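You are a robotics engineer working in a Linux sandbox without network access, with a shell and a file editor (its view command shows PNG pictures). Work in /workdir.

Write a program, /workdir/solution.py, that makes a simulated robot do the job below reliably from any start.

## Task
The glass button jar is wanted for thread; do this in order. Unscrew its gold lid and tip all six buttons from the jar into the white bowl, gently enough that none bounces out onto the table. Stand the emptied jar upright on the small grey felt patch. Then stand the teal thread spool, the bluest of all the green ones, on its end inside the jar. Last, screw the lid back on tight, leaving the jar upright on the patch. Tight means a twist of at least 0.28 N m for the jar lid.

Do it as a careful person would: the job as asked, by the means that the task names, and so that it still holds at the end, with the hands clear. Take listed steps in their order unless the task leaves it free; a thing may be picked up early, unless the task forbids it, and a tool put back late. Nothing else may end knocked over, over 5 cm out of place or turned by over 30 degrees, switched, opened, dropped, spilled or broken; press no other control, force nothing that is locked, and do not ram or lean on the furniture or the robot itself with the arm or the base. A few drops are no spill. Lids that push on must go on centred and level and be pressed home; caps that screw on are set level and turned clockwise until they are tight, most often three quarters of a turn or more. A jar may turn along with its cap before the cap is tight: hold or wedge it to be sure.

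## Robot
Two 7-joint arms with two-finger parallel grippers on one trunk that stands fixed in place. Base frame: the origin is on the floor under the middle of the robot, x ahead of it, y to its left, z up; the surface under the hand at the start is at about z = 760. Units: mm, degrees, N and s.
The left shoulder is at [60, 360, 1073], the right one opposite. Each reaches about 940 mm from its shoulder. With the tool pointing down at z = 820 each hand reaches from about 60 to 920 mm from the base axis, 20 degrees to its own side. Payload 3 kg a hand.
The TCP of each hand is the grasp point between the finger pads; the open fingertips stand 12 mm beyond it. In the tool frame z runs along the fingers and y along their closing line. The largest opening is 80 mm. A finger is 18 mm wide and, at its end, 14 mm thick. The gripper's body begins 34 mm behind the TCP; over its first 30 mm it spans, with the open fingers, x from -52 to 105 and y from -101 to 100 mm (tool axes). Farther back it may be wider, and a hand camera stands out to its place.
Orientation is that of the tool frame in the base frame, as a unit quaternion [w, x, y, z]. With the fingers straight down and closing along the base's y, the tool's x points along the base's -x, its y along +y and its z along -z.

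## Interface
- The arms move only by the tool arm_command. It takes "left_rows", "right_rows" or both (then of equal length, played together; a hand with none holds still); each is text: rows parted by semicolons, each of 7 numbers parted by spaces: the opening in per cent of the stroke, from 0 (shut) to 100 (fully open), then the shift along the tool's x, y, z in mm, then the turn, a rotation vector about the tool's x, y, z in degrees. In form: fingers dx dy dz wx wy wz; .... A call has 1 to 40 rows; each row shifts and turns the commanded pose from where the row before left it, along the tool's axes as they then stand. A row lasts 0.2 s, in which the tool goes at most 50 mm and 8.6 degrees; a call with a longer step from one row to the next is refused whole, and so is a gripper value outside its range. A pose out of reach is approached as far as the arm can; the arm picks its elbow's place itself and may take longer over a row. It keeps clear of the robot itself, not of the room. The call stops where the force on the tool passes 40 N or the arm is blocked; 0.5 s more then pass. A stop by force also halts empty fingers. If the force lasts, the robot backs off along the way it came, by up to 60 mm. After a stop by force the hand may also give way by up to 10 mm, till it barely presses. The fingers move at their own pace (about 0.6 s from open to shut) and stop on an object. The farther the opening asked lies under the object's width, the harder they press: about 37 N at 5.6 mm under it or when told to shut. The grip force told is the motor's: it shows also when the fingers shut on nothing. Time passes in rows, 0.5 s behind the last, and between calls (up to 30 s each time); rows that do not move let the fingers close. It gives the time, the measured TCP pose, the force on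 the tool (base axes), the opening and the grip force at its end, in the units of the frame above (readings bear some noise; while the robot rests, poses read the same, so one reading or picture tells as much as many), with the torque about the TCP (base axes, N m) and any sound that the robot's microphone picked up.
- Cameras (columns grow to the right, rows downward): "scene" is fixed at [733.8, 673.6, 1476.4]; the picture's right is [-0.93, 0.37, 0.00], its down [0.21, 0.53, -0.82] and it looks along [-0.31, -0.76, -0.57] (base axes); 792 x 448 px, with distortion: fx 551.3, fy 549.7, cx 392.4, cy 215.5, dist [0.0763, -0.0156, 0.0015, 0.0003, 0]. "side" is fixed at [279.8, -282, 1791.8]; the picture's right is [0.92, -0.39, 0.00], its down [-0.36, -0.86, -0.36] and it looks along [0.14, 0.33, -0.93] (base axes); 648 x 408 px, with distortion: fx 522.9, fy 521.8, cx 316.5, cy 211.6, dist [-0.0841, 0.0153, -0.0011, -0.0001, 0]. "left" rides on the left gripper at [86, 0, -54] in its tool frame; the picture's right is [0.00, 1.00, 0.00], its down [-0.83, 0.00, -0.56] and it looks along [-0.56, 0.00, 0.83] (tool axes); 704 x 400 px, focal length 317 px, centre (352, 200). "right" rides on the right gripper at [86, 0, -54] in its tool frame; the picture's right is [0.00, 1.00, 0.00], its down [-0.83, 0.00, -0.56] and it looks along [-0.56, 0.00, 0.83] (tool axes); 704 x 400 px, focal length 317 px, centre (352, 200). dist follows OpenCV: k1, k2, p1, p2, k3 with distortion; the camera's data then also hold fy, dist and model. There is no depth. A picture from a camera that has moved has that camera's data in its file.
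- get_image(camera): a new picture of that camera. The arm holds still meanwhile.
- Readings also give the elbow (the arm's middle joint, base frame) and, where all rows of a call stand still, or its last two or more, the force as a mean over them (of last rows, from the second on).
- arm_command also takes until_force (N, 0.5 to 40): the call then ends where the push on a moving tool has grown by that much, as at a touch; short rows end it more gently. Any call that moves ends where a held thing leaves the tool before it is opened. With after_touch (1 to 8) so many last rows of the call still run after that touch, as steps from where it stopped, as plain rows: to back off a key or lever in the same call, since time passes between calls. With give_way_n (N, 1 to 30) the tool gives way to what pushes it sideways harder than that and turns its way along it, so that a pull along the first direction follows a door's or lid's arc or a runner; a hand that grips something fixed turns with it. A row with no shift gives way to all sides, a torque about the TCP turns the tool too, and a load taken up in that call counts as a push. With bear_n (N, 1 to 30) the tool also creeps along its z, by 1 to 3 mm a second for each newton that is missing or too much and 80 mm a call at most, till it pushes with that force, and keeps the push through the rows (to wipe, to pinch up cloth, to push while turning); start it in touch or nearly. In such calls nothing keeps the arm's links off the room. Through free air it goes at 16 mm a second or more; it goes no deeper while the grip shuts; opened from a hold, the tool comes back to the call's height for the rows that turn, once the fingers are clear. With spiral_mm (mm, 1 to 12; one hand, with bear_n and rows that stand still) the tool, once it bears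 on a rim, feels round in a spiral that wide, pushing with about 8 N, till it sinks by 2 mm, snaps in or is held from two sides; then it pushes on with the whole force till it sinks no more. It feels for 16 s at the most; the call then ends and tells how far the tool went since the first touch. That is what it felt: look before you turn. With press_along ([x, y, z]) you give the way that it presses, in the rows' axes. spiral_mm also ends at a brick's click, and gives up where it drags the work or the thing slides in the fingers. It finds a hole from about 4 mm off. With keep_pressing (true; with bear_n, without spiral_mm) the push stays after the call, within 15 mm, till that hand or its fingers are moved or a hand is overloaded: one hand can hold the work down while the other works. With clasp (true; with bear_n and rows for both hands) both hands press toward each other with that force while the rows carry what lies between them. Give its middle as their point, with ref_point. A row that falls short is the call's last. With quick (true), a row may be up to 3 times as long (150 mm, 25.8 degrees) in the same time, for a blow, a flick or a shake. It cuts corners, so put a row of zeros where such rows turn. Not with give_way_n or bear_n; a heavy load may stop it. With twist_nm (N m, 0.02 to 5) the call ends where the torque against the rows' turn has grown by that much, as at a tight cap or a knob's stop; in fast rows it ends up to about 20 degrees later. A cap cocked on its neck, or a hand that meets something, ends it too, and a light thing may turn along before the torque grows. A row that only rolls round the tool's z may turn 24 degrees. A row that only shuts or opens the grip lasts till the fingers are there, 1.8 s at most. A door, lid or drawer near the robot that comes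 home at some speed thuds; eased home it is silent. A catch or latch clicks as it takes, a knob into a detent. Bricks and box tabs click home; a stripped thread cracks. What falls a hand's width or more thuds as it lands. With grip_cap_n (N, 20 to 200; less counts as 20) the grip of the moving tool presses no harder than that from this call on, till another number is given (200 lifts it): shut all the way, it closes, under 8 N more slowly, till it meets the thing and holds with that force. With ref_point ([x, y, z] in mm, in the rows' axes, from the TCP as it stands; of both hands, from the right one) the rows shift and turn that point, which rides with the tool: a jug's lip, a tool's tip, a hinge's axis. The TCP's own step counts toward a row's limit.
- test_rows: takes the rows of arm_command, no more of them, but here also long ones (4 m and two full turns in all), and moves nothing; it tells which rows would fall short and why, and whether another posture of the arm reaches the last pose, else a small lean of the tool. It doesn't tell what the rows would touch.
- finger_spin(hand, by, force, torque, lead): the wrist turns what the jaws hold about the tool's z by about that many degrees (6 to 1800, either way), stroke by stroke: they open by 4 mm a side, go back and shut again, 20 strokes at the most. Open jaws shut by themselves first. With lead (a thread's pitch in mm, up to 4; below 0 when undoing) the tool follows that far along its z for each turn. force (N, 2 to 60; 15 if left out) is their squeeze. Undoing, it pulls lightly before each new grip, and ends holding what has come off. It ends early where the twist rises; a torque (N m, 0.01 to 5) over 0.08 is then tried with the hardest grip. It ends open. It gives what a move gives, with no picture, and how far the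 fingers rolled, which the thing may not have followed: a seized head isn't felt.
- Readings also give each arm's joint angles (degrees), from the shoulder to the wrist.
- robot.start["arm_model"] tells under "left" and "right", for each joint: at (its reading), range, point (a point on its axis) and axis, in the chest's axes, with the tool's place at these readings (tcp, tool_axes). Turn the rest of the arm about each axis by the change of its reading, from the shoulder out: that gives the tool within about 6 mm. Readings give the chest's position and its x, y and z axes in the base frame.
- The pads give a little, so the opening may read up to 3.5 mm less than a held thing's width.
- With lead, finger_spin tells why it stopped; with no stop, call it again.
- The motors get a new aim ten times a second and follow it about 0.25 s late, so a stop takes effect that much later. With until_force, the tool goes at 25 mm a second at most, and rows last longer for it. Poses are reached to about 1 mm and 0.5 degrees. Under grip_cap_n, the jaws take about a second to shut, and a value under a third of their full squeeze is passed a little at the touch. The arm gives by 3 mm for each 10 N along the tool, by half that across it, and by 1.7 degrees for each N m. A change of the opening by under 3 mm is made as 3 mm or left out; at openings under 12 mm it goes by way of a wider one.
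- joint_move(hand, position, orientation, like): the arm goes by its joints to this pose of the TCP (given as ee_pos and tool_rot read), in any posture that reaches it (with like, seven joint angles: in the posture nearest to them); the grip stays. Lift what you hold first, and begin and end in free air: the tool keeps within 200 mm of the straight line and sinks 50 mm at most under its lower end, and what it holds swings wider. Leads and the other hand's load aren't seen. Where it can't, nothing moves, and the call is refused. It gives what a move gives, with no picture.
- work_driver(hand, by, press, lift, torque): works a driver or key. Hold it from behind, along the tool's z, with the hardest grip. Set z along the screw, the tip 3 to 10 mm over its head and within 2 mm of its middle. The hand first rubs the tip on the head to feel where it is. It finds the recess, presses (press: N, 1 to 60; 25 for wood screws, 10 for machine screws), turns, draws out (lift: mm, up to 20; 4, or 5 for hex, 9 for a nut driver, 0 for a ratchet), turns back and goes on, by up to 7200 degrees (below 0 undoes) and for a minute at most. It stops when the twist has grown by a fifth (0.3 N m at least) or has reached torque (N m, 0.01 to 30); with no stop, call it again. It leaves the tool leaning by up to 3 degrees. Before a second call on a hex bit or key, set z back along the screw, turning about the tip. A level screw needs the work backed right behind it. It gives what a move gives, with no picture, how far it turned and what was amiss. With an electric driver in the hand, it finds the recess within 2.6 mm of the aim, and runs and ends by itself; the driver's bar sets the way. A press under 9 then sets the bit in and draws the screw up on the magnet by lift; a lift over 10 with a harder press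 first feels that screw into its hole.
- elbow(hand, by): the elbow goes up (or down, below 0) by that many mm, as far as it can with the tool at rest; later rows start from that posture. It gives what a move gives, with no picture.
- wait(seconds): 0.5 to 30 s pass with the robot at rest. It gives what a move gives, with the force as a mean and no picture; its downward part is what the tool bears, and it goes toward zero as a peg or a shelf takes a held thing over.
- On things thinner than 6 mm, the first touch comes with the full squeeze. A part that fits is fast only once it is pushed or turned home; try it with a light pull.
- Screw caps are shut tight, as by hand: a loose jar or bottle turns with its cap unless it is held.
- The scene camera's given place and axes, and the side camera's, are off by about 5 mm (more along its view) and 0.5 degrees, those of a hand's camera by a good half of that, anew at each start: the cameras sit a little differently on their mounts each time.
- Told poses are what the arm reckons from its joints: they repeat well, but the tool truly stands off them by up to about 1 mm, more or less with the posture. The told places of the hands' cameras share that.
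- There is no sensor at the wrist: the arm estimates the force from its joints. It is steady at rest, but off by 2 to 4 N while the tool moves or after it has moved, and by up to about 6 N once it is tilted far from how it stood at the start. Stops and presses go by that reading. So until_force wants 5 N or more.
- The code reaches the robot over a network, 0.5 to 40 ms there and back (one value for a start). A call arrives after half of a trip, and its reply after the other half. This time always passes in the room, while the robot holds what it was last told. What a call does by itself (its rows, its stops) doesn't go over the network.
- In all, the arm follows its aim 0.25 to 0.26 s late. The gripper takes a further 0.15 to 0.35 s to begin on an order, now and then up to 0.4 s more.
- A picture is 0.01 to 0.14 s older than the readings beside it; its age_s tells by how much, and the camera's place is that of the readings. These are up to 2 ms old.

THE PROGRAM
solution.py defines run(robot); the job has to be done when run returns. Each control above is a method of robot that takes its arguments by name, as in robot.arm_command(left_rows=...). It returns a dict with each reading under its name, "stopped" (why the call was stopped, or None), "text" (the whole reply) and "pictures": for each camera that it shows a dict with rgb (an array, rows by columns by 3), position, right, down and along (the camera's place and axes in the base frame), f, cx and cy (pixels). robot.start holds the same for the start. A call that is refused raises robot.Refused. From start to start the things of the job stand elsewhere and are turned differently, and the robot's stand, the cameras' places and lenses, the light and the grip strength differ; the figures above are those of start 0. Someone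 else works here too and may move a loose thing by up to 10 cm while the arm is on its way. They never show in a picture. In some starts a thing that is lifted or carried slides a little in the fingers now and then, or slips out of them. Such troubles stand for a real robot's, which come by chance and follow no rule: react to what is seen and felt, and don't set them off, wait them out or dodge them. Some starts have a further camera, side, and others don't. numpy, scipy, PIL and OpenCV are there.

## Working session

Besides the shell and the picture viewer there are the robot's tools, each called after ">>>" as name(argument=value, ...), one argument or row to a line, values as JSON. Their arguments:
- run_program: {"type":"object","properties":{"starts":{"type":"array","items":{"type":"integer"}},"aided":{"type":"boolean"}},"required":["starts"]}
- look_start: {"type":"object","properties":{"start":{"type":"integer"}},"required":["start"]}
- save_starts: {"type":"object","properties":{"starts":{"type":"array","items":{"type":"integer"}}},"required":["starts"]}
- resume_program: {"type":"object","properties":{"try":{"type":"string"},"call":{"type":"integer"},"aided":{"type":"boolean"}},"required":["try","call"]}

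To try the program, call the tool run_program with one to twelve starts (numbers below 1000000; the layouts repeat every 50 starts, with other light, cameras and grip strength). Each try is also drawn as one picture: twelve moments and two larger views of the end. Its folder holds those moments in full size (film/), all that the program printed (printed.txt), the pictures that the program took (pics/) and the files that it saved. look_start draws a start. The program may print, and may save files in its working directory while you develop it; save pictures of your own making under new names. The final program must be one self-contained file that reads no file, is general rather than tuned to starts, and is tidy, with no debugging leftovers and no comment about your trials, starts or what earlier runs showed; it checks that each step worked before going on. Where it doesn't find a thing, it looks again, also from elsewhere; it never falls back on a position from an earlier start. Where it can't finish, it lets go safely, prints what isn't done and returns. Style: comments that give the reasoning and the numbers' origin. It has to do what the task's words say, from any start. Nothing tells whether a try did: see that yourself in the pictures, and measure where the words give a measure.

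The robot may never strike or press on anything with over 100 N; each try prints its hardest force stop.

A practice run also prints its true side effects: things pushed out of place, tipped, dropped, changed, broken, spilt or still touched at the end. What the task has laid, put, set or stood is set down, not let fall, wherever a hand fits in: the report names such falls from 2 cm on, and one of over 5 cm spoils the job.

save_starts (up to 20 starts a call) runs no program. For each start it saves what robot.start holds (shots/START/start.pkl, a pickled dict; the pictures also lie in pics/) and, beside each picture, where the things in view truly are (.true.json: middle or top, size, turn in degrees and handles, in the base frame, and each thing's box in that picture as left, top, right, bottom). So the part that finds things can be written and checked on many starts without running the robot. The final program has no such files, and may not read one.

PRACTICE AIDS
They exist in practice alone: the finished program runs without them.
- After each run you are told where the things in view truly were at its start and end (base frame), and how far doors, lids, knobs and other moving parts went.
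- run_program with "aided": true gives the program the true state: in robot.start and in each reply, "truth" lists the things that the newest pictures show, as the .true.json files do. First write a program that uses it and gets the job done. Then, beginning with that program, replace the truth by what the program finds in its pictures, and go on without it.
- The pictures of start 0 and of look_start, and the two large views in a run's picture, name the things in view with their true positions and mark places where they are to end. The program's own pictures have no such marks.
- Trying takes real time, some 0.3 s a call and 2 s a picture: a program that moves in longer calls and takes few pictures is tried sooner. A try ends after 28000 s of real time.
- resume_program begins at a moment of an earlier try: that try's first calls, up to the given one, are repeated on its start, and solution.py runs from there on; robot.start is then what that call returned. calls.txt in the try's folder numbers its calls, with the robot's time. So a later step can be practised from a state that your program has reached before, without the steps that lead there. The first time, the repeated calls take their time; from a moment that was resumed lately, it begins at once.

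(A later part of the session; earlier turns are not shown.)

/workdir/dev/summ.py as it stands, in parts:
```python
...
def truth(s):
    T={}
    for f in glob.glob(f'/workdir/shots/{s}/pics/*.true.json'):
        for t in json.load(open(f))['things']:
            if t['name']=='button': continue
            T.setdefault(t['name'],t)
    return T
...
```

```bash
cd /workdir && sed -n 431,843p src/f_job.py
```

```text
        self.lid_hand_down(-STROKE)
        seen = self.jar_in(left.shoot(), self.jar, 20)
        if seen is None:
            raise Trouble("the lid was lost from sight")
        top = at_height(seen[:3, 3], self.jar[2] + LID_TOP)
        left.go(moved(stroke(top, self.heading, -STROKE, STROKE)[0], 30 * Z))
        self.descend(left, stroke(top, self.heading, -STROKE, STROKE)[0], 3)
        rise = PITCH * 2 * STROKE / 360
        for count in range(1, 13):
            self.take(left, "lid", pose(top), LID_BALLS, 2 * LID_R)
            poses = stroke(top, self.heading, -STROKE, STROKE, rise)
            if left.follow(poses[1:], twist=5):
                raise Trouble("the lid would not turn")
            # The thread is three quarters of a turn long: from four strokes on, try a light pull.
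            top = top + rise * (count < 5) * Z
            if count >= 4:
                if not left.feel(moved(poses[-1], 14 * Z), step=1.5, force=7):
                    break
                left.follow(poses[-1:], step=2)
            left.fingers(70)
            left.go(*stroke(top, self.heading, STROKE, -STROKE), twist=8)
        else:
            raise Trouble("the lid does not come off")
        left.go(moved(left.pose, 20 * Z), moved(left.pose, 30 * Z + 45 * toward(self.heading)), step=15)
        self.capped = False
        self.put_aside(left, self.jar + 110 * toward(self.heading))

    def put_aside(self, hand, near):
        """Lay the lid or the spool on a free spot of the table, where it can be picked up again."""
        R, held = hand.pose[:3, :3], hand.held
        if hand.cargo == "lid":
            level, height = swing(R @ held[:3, 2], Z) @ R, LID_H
        else:   # the spool lies stable on its side, so it is put down that way
            R = tool(0, -30)
            level, height = swing(R @ held[:3, 2], unit(at_height(R @ held[:3, 2], 0))) @ R, SPOOL_R + 0.5
        goals = [spun(pose(p + height * Z - level @ held[:3, 3], level), p, a)
                 for p in self.free_spots(near, 72) for a in range(0, 360, 30)]
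        paths = [[moved(T, 45 * Z), moved(T, 6 * Z)] for T in goals]
        self.set_down(hand, goals[hand.reach(paths, bias=[apart(T[:3, 3], near) / 100 for T in goals])])
        hand.shift(80 * Z)

    # ---- step 2: the buttons go into the bowl

    def pour(self):
        right, left = self.right, self.left
        if right.cargo != "jar":
            self.see_bowl()
            self.hold_jar(with_lid=False)
        self.see_bowl()
        # The left camera keeps the bowl in view from its own side, clear of the pouring hand.
        away = heading_of(self.bowl - left.arm.shoulder)
        left.look(self.bowl + BOWL_H * Z, 360, (30, 40), (away - 30, away, away + 30))
        self.world.things.pop("jar")
        self.heading = None
        right.shift(22 * Z, step=8)
        self.see_jar_in_hand()

        # Buttons start to slide out at about 130 degrees.
        tilts = np.arange(0, 151, 10)
        held = right.held @ pose(np.zeros(3), turn(Z, heading_of(right.held[:3, :3].T @ Z)))
        ways = [(h, roll) for h in range(-180, 180, 20) for roll in (-75, -50, -25, 0, 25, 50, 75)]
        tips = [pouring(self.bowl, *way, held, tilts) for way in ways]
        paths = [(way, lift, path + tip[1:]) for way, tip in zip(ways, tips)
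                 for _, lift, path in self.level_paths(right, tip[:1])]
        ranked = right.rank([path for _, _, path in paths], from_here=True, near=("bowl", len(tilts)))
        for _, i, _ in sorted(ranked, key=lambda r: r[0] + paths[r[1]][1] / 60)[:15]:
            way, _, path = paths[i]
            if right.can_follow(path):
                break
        else:
            raise Trouble("no way to pour from this hold")
        right.go(*path[:4], step=18, twist=5)

        self.follow_bowl(sure=True)
        self.see_jar_in_hand()
        held = right.held @ pose(np.zeros(3), turn(Z, heading_of(right.held[:3, :3].T @ Z)))
        right.go(*pouring(self.bowl, *way, held, tilts)[:10], step=15, twist=5)
        self.follow_bowl(sure=False)
        tip = pouring(self.bowl, *way, held, tilts)
        right.go(*tip[9:12], step=10, twist=4)
        right.go(*tip[12:], step=5, twist=1.5)
        right.go(tip[-2], tip[-1], tip[-2], tip[-1], twist=5)   # a little rocking frees a jam in the neck
        right.go(*tip[::-1], step=20, twist=7)
        self.see_jar_in_hand()

    def follow_bowl(self, sure):
        """Check with the left camera that the bowl is still there; a small shift is followed."""
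        T, _ = find_bowl(self.left.shoot(), self.bowl, 110)
        if T is None and sure:
            was = self.bowl
            self.see_bowl()
            T, self.bowl = pose(self.bowl), was
        if T is not None:
            shift, self.bowl = apart(T[:3, 3], self.bowl), T[:3, 3]
            self.world.things["bowl"] = (self.bowl, BOWL_R, BOWL_H)
            if shift > 25:
                raise Trouble("the bowl was moved")

    # ---- step 3: the jar stands on the felt

    def felt_places(self):
        """The felt's middle, or a place along it if only that lets both hands work there later."""
        middle, along = self.felt[:3, 3], self.felt[:3, 0]
        along = along * np.sign(along @ (self.right.arm.shoulder - middle))
        # The jar's base has 19 mm to spare along the felt.
        return next(([p] for p in (middle, middle + 15 * along) if self.holds(p, True)), [middle])

    def jar_to_felt(self):
        right = self.right
        for _ in range(3):
            self.see_felt()
            if right.cargo != "jar":
                self.see_jar()
                if self.on_felt(self.jar, 26):
                    return
                self.shift_jar(self.felt_places())
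                continue
            self.rest(self.left)
            if not (self.carry_jar(right, self.felt_places())
                    or self.carry_jar(right, self.workplaces(self.felt[:3, 3]))
                    or self.carry_jar(right, self.free_spots(right.pose[:3, 3], JAR_R + 20))):
                raise Trouble("nowhere to stand the jar")
            self.release_jar()
            self.rest(right)
        raise Trouble("the jar is not on the felt")

    # ---- step 4: the spool stands in the jar

    def spool_grips(self):
        """Holds on the spool as it lies or stands: (tool pose, spool pose, fit for the jar).

        A hold fit for the jar is on the end that will be the top. The spool's z points to that end.
        """
        centre, axis = self.spool[:3, 3], self.spool[:3, 2]
        if abs(axis[2]) > 0.5:
            return [(pads_at(centre + (SPOOL_L / 2 - 3) * Z, tool(h, 40)), pose(centre), True)
                    for h in range(0, 360, 30)]
        taken, grips = obstacles_round(self.shot, self.spool) - centre, []
        for top in (axis, -axis):
            lengthwise, across = taken @ top, taken @ np.cross(Z, top)
            for at, lean in [(SPOOL_L / 2 - 1, 30)] + [(0, lean) for lean in (0, 15, 25, 30, 36)]:
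                # A slanting finger covers this much; it is 14 mm thick and stands off by 3.5.
                if ((lengthwise > at - 15) & (lengthwise < at + 11 + lean / 3) & (abs(across) < 37.5)).sum() < 6:
                    # The steeper the lean, the higher the hold, or the box on the hand meets other spools.
                    pads = centre + at * top + (4 + max(0, lean - 30) / 2) * Z
                    grips.append((pads_at(pads, tool(heading_of(top), -lean)), pose(centre, swing(Z, top)), at > 0))
        return grips

    def roll_spool(self):
        """Roll the spool away from its neighbours under the shut fingertips, to make room."""
        left, centre, axis = self.left, self.spool[:3, 3], self.spool[:3, 2]
        taken, across = obstacles_round(self.shot, self.spool) - centre, np.cross(Z, axis)
        beside = taken[abs(taken @ axis) < SPOOL_L / 2] @ across
        gaps = [np.sort(np.append(side * beside[side * beside > 0], [90] * 4))[3] for side in (1, -1)]
        out = across if gaps[0] > gaps[1] else -across
        # The spool goes half as far as the fingertips, and 24 mm is all that their width allows.
        distance = min(24, 42 - min(gaps), abs(gaps[0] - gaps[1]) / 2)
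        if distance < 3:
            raise Trouble("there is no room round the spool")
        paths = []
        for R in [tool(heading_of(top), lean) for top in (axis, -axis) for lean in (10, -10, -20, -30, -36, -42)]:
            tip = min(PAD_CORNERS @ R.T, key=lambda corner: corner[2])
            T = pose(centre + SPOOL_R * Z - distance / 2 * out - tip, R)
            paths.append([moved(T, -60 * R[:, 2]), moved(T, 5 * Z), T, moved(T, 2 * distance * out)])
        left.fingers(0)
        path = paths[left.reach(paths, skip=("spool",))]
        shift = self.spool_shift()
        left.go(moved(path[1], shift), step=15)
        if not left.feel(moved(path[2], shift - 6 * Z), step=1, force=5):
            raise Trouble("the fingertips missed the spool")
        # 1.8 mm into the arm's give are about 6 N: enough for the pads to drive it.
        press = moved(left.pose, -1.8 * Z)
        left.follow([press, moved(press, 2 * distance * out), moved(press, 2 * distance * out + 5 * Z)], step=4)
        left.shift(20 * Z - 45 * left.pose[:3, 2])
        self.set_spool(moved(self.spool, distance * out))

    def spool_shift(self):
        """A last look from the hand's present pose: how far the spool is from where it was taken to be."""
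        shot = self.left.shoot()
        T, share = fit_outline([(shot, tealness(shot))], SPOOL_SHAPE, self.spool, ON_TABLE, 8)
        if share < 0.4 or apart(T[:3, 3], self.spool[:3, 3]) > 8:
            raise Trouble("the spool is no longer where it was")
        shift = T[:3, 3] - self.spool[:3, 3]
        self.set_spool(T)
        return shift

    def pick_spool(self):
        """Pick the spool up, and tell whether the hold is fit for the jar."""
        left = self.left
        for _ in range(4):
            self.see_spool()
            grips = self.spool_grips()
            paths = [[moved(T, -55 * T[:3, 2]), T] for T, _, _ in grips]
            if left.rank(paths, skip=("spool",)):
                break
            self.roll_spool()
        left.fingers(42)
        T, spool, fit = grips[left.reach(paths, skip=("spool",), bias=[4 * (not g[2]) for g in grips])]
        shift = self.spool_shift()
        left.go(moved(T, shift - 35 * T[:3, 2]))
        self.descend(left, moved(T, shift), 6)
        self.take(left, "spool", moved(spool, shift), SPOOL_BALLS, 2 * SPOOL_R)
        left.go(moved(left.pose, 12 * Z), moved(left.pose, 25 * Z - 45 * left.pose[:3, 2]), step=12)
        self.see_spool_in_hand()
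        return fit

    def see_spool_in_hand(self):
        left = self.left
        shot = left.shoot()
        T, share = fit_outline([(shot, tealness(shot))], SPOOL_SHAPE, left.pose @ left.held, (4, 4, 4, 6, 6, 6), 8)
        if share < 0.4 or not left.holds(2 * SPOOL_R):
            raise Trouble("the spool slipped")
        left.held = np.linalg.inv(left.pose) @ T
        left.load = carried(left.held, SPOOL_BALLS)
        return shot

    def over_mouth(self, R, clearance):
        """Tool pose with the held spool upright over the jar, its lower end so far above the rim."""
        return upright(self.left.held, R, self.jar + (JAR_H + clearance + STUB + SPOOL_L / 2) * Z)

    def into_mouth(self, R):
        """The same, lowered until the pads are just above the rim: they don't fit through it."""
        T = self.over_mouth(R, 0)
        lowest = (PAD_CORNERS @ T[:3, :3].T + T[:3, 3])[:, 2].min()
        return moved(T, (self.jar[2] + JAR_H + 1.5 - lowest) * Z)

    def spool_to_jar(self):
        left = self.left
        self.rest(self.right)
        self.jar_to_felt()
        if self.spool_in_jar() is None:
            for _ in range(4):
                if self.pick_spool():
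                    break
                self.put_aside(left, (self.jar + self.spool[:3, 3]) / 2)
            else:
                raise Trouble("no hold on the spool's end")
            turns = [tool(h, 60) for h in range(0, 360, 20)]
            R = turns[left.reach([[self.over_mouth(R, 35), self.into_mouth(R)] for R in turns], skip=("jar",))]
            # The camera is under the hand now and sees the spool and the ring in one picture.
            for _ in range(4):
                seen = find_ring(self.see_spool_in_hand(), self.jar[2], self.jar, 30, (5, 5, 2, 0.01, 0.01, 0.01))
                if seen is None:
                    raise Trouble("the jar is no longer where it was")
                self.set_jar(seen[:3, 3])
                T = self.over_mouth(R, 8)
                if np.linalg.norm(T[:3, 3] - left.pose[:3, 3]) < 1.2:
                    break
                left.go(T, step=10)
            self.descend(left, self.into_mouth(R), 4)
            left.fingers(55)
            left.go(moved(left.pose, 25 * Z), moved(left.pose, 60 * Z - 50 * left.pose[:3, 2]))
            self.spool = pose(self.jar)
            self.see_jar()
        tilt = self.spool_in_jar()
        if tilt is None:
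            raise Trouble("the spool is not in the jar")
        if tilt > 6:
            raise Trouble("the spool leans in the jar")

    def spool_in_jar(self):
        """Tilt of the spool inside the jar, from two slanting looks; None if it isn't there."""
        centre = self.jar + (JAR_FLOOR + STUB + SPOOL_L / 2) * Z
        if bluest_green(self.shot, self.shot.hit(self.shot.project(centre), TABLE + 25), 15)[1] < 0.5:
            return None
        views, headings = [], range(0, 360, 20)
        for _ in range(2):
            shot = self.left.look(centre, 210, (35, -35), headings)
            views.append((shot, tealness(shot)))
            used = heading_of(shot.frame[:3, 0]) - 90
            headings = [h for h in headings if abs((h - used + 90) % 180 - 90) > 50]
        T, share = fit_outline(views, SPOOL_SHAPE, pose(centre), (6, 6, 1, 10, 10, 10), 8)
        return angle_between(T[:3, 2], Z) if share > 0.3 else None

    # ---- step 5: the lid goes back on

    def pick_lid(self):
        left = self.left
        self.see_lid()
        left.fingers(80)
        holds = [top_hold(self.lid, h) for h in range(0, 360, 30)]
        T = holds[left.reach([[moved(T, 80 * Z), moved(T, 3 * Z)] for T in holds], skip=("lid",))]
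        was, seen = self.lid, find_lid(left.shoot(), self.lid[2], self.lid, 40, slack=(5, 5, 1, 0.01, 0.01, 0.01))
        if seen is None or apart(seen[:3, 3], was) > 15:
            raise Trouble("the lid is no longer where it was")
        self.set_lid(seen[:3, 3])
        left.go(moved(T, self.lid - was + 25 * Z))
        self.descend(left, moved(T, self.lid - was), 3)
        self.take(left, "lid", pose(self.lid), LID_BALLS, 2 * LID_R)
        left.shift(60 * Z, step=12)

    def seat_lid(self):
        """Set the held lid level on the neck, by the holder's camera, and give its top's place."""
        left, right = self.left, self.right
        self.see_jar_in_hand()
        neck = (right.pose @ right.held)[:3] @ (0, 0, RING_H, 1)
        top = at_height(neck, self.jar[2] + LID_TOP + 3)   # the lid rests 3 mm above where it is tight
        self.lid_hand_down(STROKE)
        R = left.pose[:3, :3]
        # 20 mm higher its skirt, 12 mm deep, clears the rim even if the lid has swung in the fingers.
        left.go(upright(left.held, R, top + 40 * Z))
        left.go(upright(left.held, R, top + 20 * Z), step=8)
        for _ in range(4):
            shot = right.shoot()
            T, share = fit_outline([(shot, goldness(shot))], LID_SHAPE, left.pose @ left.held, (3, 3, 3, 5, 5, 5), 6)
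            if share < 0.4 or not left.holds(2 * LID_R):
                raise Trouble("the lid slipped")
            left.held = np.linalg.inv(left.pose) @ T
            if apart(T[:3, 3], top) < 0.7 and angle_between(T[:3, 2], Z) < 1.5:
                break
            left.go(upright(left.held, R, top + 16 * Z), step=8)
        touched = left.feel(upright(left.held, R, top - 5 * Z), step=1, force=5)
        rest = (left.pose @ left.held)[:3, 3]
        if not touched or rest[2] > top[2] + 3:
            left.shift(25 * Z, step=5)
            raise Trouble("the lid does not sit on the neck")
        return rest

    def close_jar(self):
        left, right = self.left, self.right
        self.rest(right)
        self.see_jar()
        self.hold_jar(with_lid=True)
        if self.capped:   # it is on from an earlier attempt
            left.fingers(80)
            self.lid_hand_down(STROKE)
            top = self.jar + (LID_TOP + 1.5) * Z
            left.go(moved(stroke(top, self.heading, STROKE, -STROKE)[0], 30 * Z))
        else:
            self.pick_lid()
            top = self.seat_lid()
            left.fingers(70)
            self.capped = True
        torque = self.screw_down(top)
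        left.fingers(80)
        left.go(moved(left.pose, 35 * Z), moved(left.pose, 80 * Z + 25 * toward(self.heading)))
        shot = right.shoot()
        T, share = fit_outline([(shot, goldness(shot))], CAPPED_SHAPE, pose(self.jar + LID_TOP * Z), (2, 2, 2, 3, 3, 3), 4)
        print("torque", torque, T[:3, 3] - self.jar, angle_between(T[:3, 2], Z), share)
        self.release_jar()

    def screw_down(self, top):
        """Turn the lid clockwise until it is tight, and give the twist that the holder felt.

        The resting holder reads the twist to about 0.05 N m, the moving hand only to 0.2.
        """
        left, right = self.left, self.right
        lowest, best = self.jar[2] + LID_TOP, 0.0
        for _ in range(9):
            sink = max(-PITCH * 2 * STROKE / 360, lowest - top[2])
            left.go(stroke(top, self.heading, STROKE, -STROKE)[0], twist=8, step=8)
            self.take(left, "lid", pose(top), LID_BALLS, 2 * LID_R)
            slack = right.read("moment")[2]
            poses = stroke(top, self.heading, STROKE, -STROKE, sink)
            left.follow(poses[1:], twist=5, twist_nm=0.3)
            angle = (heading_of(left.aim[:3, 1]) - 90 - self.heading) % 360 - 180
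            # From the first resistance on, go by small steps and read the twist after each.
            while True:
                best = max(best, slack - right.read("moment")[2])
                if best > 2 * TIGHT or angle < 1 - STROKE:
                    break
                angle -= 2 if best > 0.2 else 8
                left.follow([top_hold(top + sink * Z, self.heading + 180 + angle)])
            if best > 2 * TIGHT:
                break
            top = top + sink * Z
            left.fingers(70)
            left.go(*stroke(top, self.heading, angle, STROKE), twist=8)
        return best

    # ---- when something goes wrong

    def let_go(self):
        """Put down whatever is still held and bring both hands clear."""
        left, right = self.left, self.right
        for hand in (left, right):
            if hand.cargo and not hand.holds(hand.width):
                hand.fingers(80)
        if left.cargo == "jar":
            self.set_down(left, upright(left.held, left.pose[:3, :3], at_height((left.pose @ left.held)[:3, 3], TABLE + FELT_H)))
        elif left.cargo == "spool" or (left.cargo == "lid" and not self.capped):
            left.shift(40 * Z, step=10)
            self.put_aside(left, left.pose[:3, 3])
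        if left.pose[2, 3] < TABLE + 170:
            left.fingers(80 if left.cargo else left.read("opening"))
            left.shift(70 * Z)
        if right.cargo and self.heading is None:
            self.carry_jar(right, self.free_spots(right.pose[:3, 3], JAR_R + 20))
        if right.pose[2, 3] < TABLE + 100:
            self.release_jar()
        self.rest(left)
        self.rest(right)


def run(robot):
    job = Job(robot)
    steps = [("finding the things", job.survey), ("unscrewing the lid", job.open_jar),
             ("tipping the buttons into the bowl", job.pour), ("standing the jar on the felt", job.jar_to_felt),
             ("standing the spool in the jar", job.spool_to_jar), ("screwing the lid on", job.close_jar),
             ("leaving the jar on the felt", job.jar_to_felt)]
    for number, (name, step) in enumerate(steps):
        for _ in range(4):
            try:
                step()
                break
            except (Trouble, robot.Refused) as trouble:
                print(f"While {name}: {trouble}")
                job.let_go()
        else:
            print("Not done:", ", ".join(name for name, _ in steps[number:]))
            return
    job.let_go()
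    print("Done.")
```

```bash
cd /workdir && cat dev/s1.py dev/vt.py dev/summ.py dev/pm.py dev/mont.py; ls runs/017_start3 shots/0 shots/0/*
```

```text
import pickle
def run(robot):
    readings=dict(robot.start); world=World()
    L,R=(Hand(robot,s,readings,world) for s in('left','right')); L.other,R.other=R,L
    T={}; n=[0]; log=open('log.txt','w')
    jm=robot.joint_move
    class P:
        def __getattr__(s,k): return getattr(robot,k)
        def joint_move(s,**k):
            t=readings['t']
            try: r=robot.joint_move(**k)
            except robot.Refused as e: print('REFUSED',k,e,file=log); raise
            print(k['hand'],'dt %.1f'%(r['t']-t),np.round(k['like']),'dq',np.round(np.subtract(r[k['hand']+'_joint angles'],k['like'])),np.round(np.subtract(r[k['hand']+'_ee_pos'],k['position']),1),r['stopped'],file=log,flush=True); return r
    L.robot=R.robot=P()
    def save(h,name,s):
        for t in readings.get('truth',[]):
            if t['name']=='thread spool' and t['size'][0]!=35 or t['name']=='felt patch' and t['size'][:2]!=[73,103]: continue
            T[t['name']]=t
        p=dict(s.picture); p['truth']=readings.get('truth'); p['tcp']=h.pose; pickle.dump(p,open('%02d_%s_%s.pkl'%(n[0],name,h.side),'wb')); n[0]+=1
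    for h in(L,R): save(h,'start',Shot(robot.start['pictures'][h.side],None))
    home={L:pose([380,330,1150],tool(0,-25)),R:pose([380,-270,1150],tool(0,-25))}
    for h in(L,R): h.go(home[h]); save(h,'survey',h.shoot())
    c=lambda n:np.array(T[n]['centre'],float)
    for name,f in (('jar',lambda:[world.things.__setitem__('jar',(at_height(c('button jar'),760),32,101))]),):
        f()
    top=c('jar lid')+7.5*Z
    try:
        R.reach([[pose([300,-450,1150],tool(-20,-25))]])
        s=L.look(top,160,slants=(15,-15)); save(L,'lid',s); h0=heading_of(-L.pose[:3,0])
        for a in(80,-80): s=L.look(top,160,slants=(15,-15,30),headings=[h0+a-15,h0+a,h0+a+15]); save(L,'lid',s)
        save(L,'felt',L.look(c('felt patch'),260))
        save(L,'spool',L.look(c('thread spool'),200))
        save(L,'bowl',L.look(c('damping bowl'),330,slants=(0,15,30,-15,-30)))
        L.reach([[pose([300,500,1150],tool(20,-25))]])
        save(R,'lid',R.look(c('jar lid')+7.5*Z,160,slants=(0,15,-15,30,45)))
        save(R,'bowl',R.look(c('damping bowl'),250))
    except Trouble as e: print('TROUBLE',n[0],e)
import sys,glob,pickle,re,os
sys.path.insert(0,'/workdir/dev')
exec(''.join(open(f).read() for f in sorted(glob.glob('/workdir/src/[a-e]_*.py'))))
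from pm import tile
np.set_printoptions(precision=2,suppress=True,linewidth=170)
_g={}
def load(f,corr=np.eye(4)):
    p=pickle.load(open(f,'rb')); d=os.path.dirname(f); side=f[:-4].split('_')[-1]
    if 'gains' in p: g=p['gains']; corr=p['corr']
    else:
        if (d,side) not in _g: _g[d,side]=table_tint(pickle.load(open(glob.glob(f'{d}/*survey_{side}.pkl')[0],'rb')))
        g=_g[d,side]
    s=Shot(p,corr,g); s.hide_gripper(p['tcp'],p.get('opening',80),p.get('margin',4)); s.p=p; s.f=f
    s.name='/'.join(f.split('/')[-2:])[:-4].replace('_start','s')
    s.T={}
    for t in p['truth'] or []:
        if t['name']=='thread spool' and t['size'][0]!=35 or t['name']=='felt patch' and t['size'][:2]!=[73,103]: continue
        s.T[t['name']]=dict(t,c=np.array(t['centre'],float))
    return s
def files(pat,runs='01[67]*'): return sorted(glob.glob(f'/workdir/runs/{runs}/{pat}.pkl'))
def bgr(s): return np.ascontiguousarray(s.rgb[...,::-1].clip(0,255).astype(np.uint8))
def lab(im,t): cv2.putText(im,t,(3,12),0,0.4,(0,255,255),1); return im
import json,glob,pickle,sys
import numpy as np
def truth(s):
    T={}
    for f in glob.glob(f'/workdir/shots/{s}/pics/*.true.json'):
        for t in json.load(open(f))['things']:
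            if t['name']=='button': continue
            T.setdefault(t['name'],t)
    return T
if __name__=='__main__':
  names=set()
  for s in range(40):
    T=truth(s); names|=set(T)
    d=pickle.load(open(f'/workdir/shots/{s}/start.pkl','rb'))
    def f(n):
        t=T.get(n)
        return '-' if t is None else f"{[int(x) for x in t['centre']]} {[int(x) for x in t['size']]} y{t['yaw']:.0f}"
    print(s,'JAR',f('button jar'),'LID',f('jar lid')[-22:],'BOWL',f('damping bowl'),'\n    FELT',f('felt patch'),'SP',f('thread spool'),T.get('thread spool',{}).get('tilt'), list(d['pictures']), d['left_ee_pos'],d['right_ee_pos'],d['chest position'])
  print(names)
import sys,pickle,cv2,numpy as np
def pm(files,out,cols,scale,draw=None):
    ims=[]
    for f in files:
        p=pickle.load(open(f,'rb')); im=np.ascontiguousarray(p['rgb'][...,::-1])
        if draw: im=draw(p,im,f)
        im=cv2.resize(im,None,fx=scale,fy=scale,interpolation=cv2.INTER_AREA)
        cv2.putText(im,'/'.join(f.split('/')[-2:])[:-4].replace('_start','s'),(3,12),0,0.4,(0,255,255),1); ims.append(im)
    tile(ims,out,cols)
def tile(ims,out,cols):
    h=max(i.shape[0] for i in ims); w=max(i.shape[1] for i in ims); rows=-(-len(ims)//cols); M=np.zeros((rows*h,cols*w,3),np.uint8)
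    for k,i in enumerate(ims):
        r,c=divmod(k,cols); M[r*h:r*h+i.shape[0],c*w:c*w+i.shape[1]]=i if i.ndim==3 else i[...,None]
    cv2.imwrite(out,M)
if __name__=='__main__': pm(sys.argv[4:],sys.argv[1],int(sys.argv[2]),float(sys.argv[3]))
import sys,cv2,numpy as np
def mont(files,out,cols=2,scale=1.0):
    ims=[cv2.imread(f) for f in files]
    h=max(i.shape[0] for i in ims); w=max(i.shape[1] for i in ims)
    rows=(len(ims)+cols-1)//cols
    M=np.zeros((rows*h,cols*w,3),np.uint8)
    for k,(i,f) in enumerate(zip(ims,files)):
        r,c=divmod(k,cols); M[r*h:r*h+i.shape[0],c*w:c*w+i.shape[1]]=i
        cv2.putText(M,'/'.join(f.split('/')[-3:]),(c*w+3,r*h+14),0,0.45,(0,255,255),1)
    if scale!=1: M=cv2.resize(M,None,fx=scale,fy=scale,interpolation=cv2.INTER_AREA if scale<1 else cv2.INTER_CUBIC)
    cv2.imwrite(out,M)
if __name__=='__main__':
    mont(sys.argv[4:],sys.argv[1],int(sys.argv[2]),float(sys.argv[3]))
shots/0/start.pkl

runs/017_start3:
00_start_left.pkl
01_start_right.pkl
02_survey_left.pkl
03_survey_right.pkl
04_lid_left.pkl
05_lid_left.pkl
06_lid_left.pkl
07_felt_left.pkl
08_spool_left.pkl
09_bowl_left.pkl
10_lid_right.pkl
11_bowl_right.pkl
calls.txt
film
film.png
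log.txt
pics
printed.txt
solution.py

shots/0:
pics
start.pkl

shots/0/pics:
000_left.json
000_left.png
000_left.true.json
000_right.json
000_right.png
000_right.true.json
000_scene.json
000_scene.png
000_scene.true.json
000_side.json
000_side.png
000_side.true.json
```

View /workdir/start0/pics/000_scene.png

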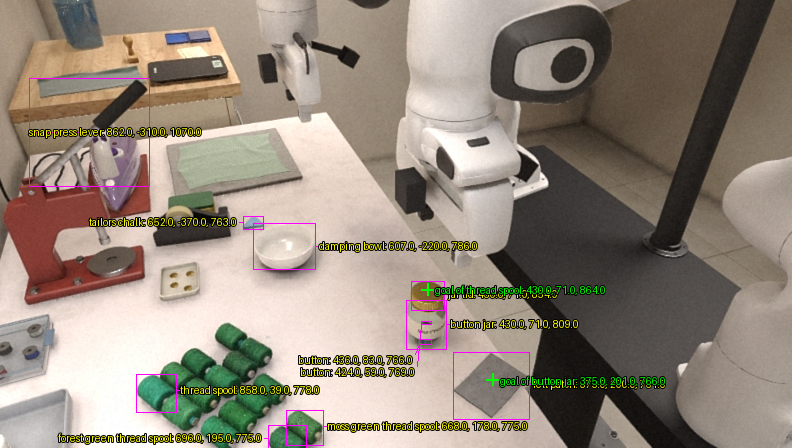

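```bash
cd /workdir && python3 - <<'E'
import sys; sys.path.insert(0,'dev')
from summ import truth
import json
for s in range(40):
    T=truth(s)
    c=lambda n:[int(x) for x in T[n]['centre'][:2]] if n in T else None
    print(s,'J',c('button jar'),'B',c('damping bowl'),'F',c('felt patch'),int(T['felt patch']['yaw']) if 'felt patch' in T else '','S',c('thread spool'), T['thread spool']['size'][0] if 'thread spool' in T else '')
print(json.dumps(truth(0))[:1500])
E
```

```text
0 J [430, 71] B [607, -220] F [375, 200] -65 S [858, 39] 35.0
1 J [339, -18] B [372, -281] F [336, 448] 133 S [758, 139] 35.0
2 J [370, -19] B [351, -218] F [268, 169] 119 S [708, 139] 35.0
3 J [282, -119] B [445, -102] F [356, 311] -160 S [758, 139] 35.0
4 J [403, 240] B [387, -303] F [503, 224] 145 S [808, 139] 35.0
5 J [519, -11] B [385, -235] F [338, 270] 176 S [758, 89] 35.0
6 J [335, 39] B [583, -92] F [452, 230] -32 S [758, 189] 35.0
7 J [313, 164] B [486, -316] F [448, 341] -130 S [808, 139] 35.0
8 J [466, 87] B [372, -220] F [416, 345] -1 S [808, 139] 35.0
9 J [297, 55] B [406, -236] F [377, 398] -38 S [758, 89] 35.0
10 J [267, 134] B [401, 80] F [376, 470] -143 S [758, 189] 35.0
11 J [206, -6] B [327, -196] F [396, 453] 163 S [708, 139] 35.0
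12 J [512, 75] B [312, -317] F [419, 407] -139 S [758, 89] 35.0
13 J [473, 200] B [390, -202] F [308, 337] 99 S [758, 189] 35.0
14 J [544, 23] B [413, -293] F [463, 396] 179 S [758, 139] 35.0
15 J [338, -183] B [467, -358] F [483, 88] 163 S [808, 89] 35.0
16 J [300, 230] B [286, -24] F [301, 336] 101 S [758, 89] 35.0
17 J [576, -90] B [335, -138] F [365, 198] -88 S [758, 139] 35.0
18 J [398, -122] B [500, 4] F [408, 280] -125 S [758, 89] 35.0
19 J [544, 190] B [628, -114] F [347, 349] 103 S [808, 139] 35.0
20 J [385, 275] B [306, -10] F [357, 172] -137 S [758, 139] 35.0
21 J [313, 31] B [373, -102] F [328, 460] 114 S [758, 139] 35.0
22 J [306, 187] B [492, -317] F [499, 271] -151 S [808, 139] 35.0
23 J [539, -38] B [305, -301] F [354, 53] 52 S [758, 139] 35.0
24 J [325, 137] B [356, -237] F [276, -45] 172 S [758, 39] 35.0
25 J [282, -114] B [388, -323] F [413, 164] -43 S [708, 89] 35.0
26 J [531, 84] B [418, -197] F [403, 350] 170 S [808, 139] 35.0
27 J [489, 27] B [340, -347] F [326, 133] 19 S [758, 89] 35.0
28 J [559, -152] B [392, -94] F [454, 141] -156 S [758, 89] 35.0
29 J [555, -187] B [484, 15] F [447, 200] 47 S [758, 89] 35.0
30 J [374, 83] B [429, -270] F [454, 281] 53 S [808, 89] 35.0
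31 J [304, 53] B [361, -239] F [424, 489] -153 S [758, 189] 35.0
32 J [451, -160] B [323, -105] F [278, 319] 74 S [758, 139] 35.0
33 J [417, 5] B [325, -238] F [308, 248] 77 S [708, 139] 35.0
34 J [551, 157] B [416, -330] F [395, 227] 117 S [858, 39] 35.0
35 J [385, -125] B [297, -338] F [297, 117] 96 S [758, 89] 35.0
36 J [290, 12] B [425, -96] F [357, 421] 150 S [758, 139] 35.0
37 J [395, 75] B [351, -234] F [397, 208] 45 S [808, 89] 35.0
38 J [281, 93] B [330, -151] F [274, 296] 118 S [708, 189] 35.0
39 J [366, -73] B [419, -205] F [465, 509] -47 S [808, 189] 35.0
{"button jar": {"name": "button jar", "centre": [430.0, 71.0, 809.0], "size": [64.0, 64.0, 98.0], "yaw": -178.0, "tilt": 0, "foot_top_z": [760.0, 858.0], "box": [300, 203, 332, 234]}, "damping bowl": {"name": "damping bowl", "centre": [607.0, -220.0, 786.0], "size": [120.0, 117.0, 51.0], "yaw": -13.0, "tilt": 0, "foot_top_z": [760.0, 811.0], "box": [430, 290, 493, 341]}, "felt patch": {"name": "felt patch", "centre": [375.0, 200.0, 761.0], "size": [73.0, 103.0, 3.0], "yaw": -65.0, "tilt": 0, "foot_top_z": [760.0, 763.0], "box": [242, 153, 297, 205]}, "thread spool": {"name": "thread spool", "centre": [858.0, 39.0, 778.0], "size": [35.0, 35.0, 56.0], "yaw": 31.0, "tilt": 90, "foot_top_z": [760.0, 795.0], "box": [488, 146, 515, 170]}, "jar lid": {"name": "jar lid", "centre": [430.0, 71.0, 854.0], "size": [54.0, 54.0, 15.0], "yaw": -178.0, "tilt": 0, "foot_top_z": [846.0, 861.0], "box": [302, 189, 330, 218]}, "snap press lever": {"name": "snap press lever", "centre": [862.0, -310.0, 1070.0], "handles": [[830.0, -310.0, 1094.0]], "moves": "turns", "axis": [0.0, -1.0, 0.0], "pivot": [995.0, -310.0, 970.0], "now": -0.0, "shut_open": [0.0, 32.0]}, "moss green thread spool": {"name": "moss green thread spool", "centre":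 [668.0, 178.0, 775.0], "size": [31.0, 31.0, 58.0], "yaw": 34.0, "tilt": 90, "foot_top_z": [760.0, 791.0], "box": [383, 127, 408, 148]}, "lint roller": {"name": "lint roller", "centre": [719.0, 296.0, 785.0], "size": [214.0, 32.0, 32.0], "yaw": 1.0, "tilt": 0, "foot_to
```

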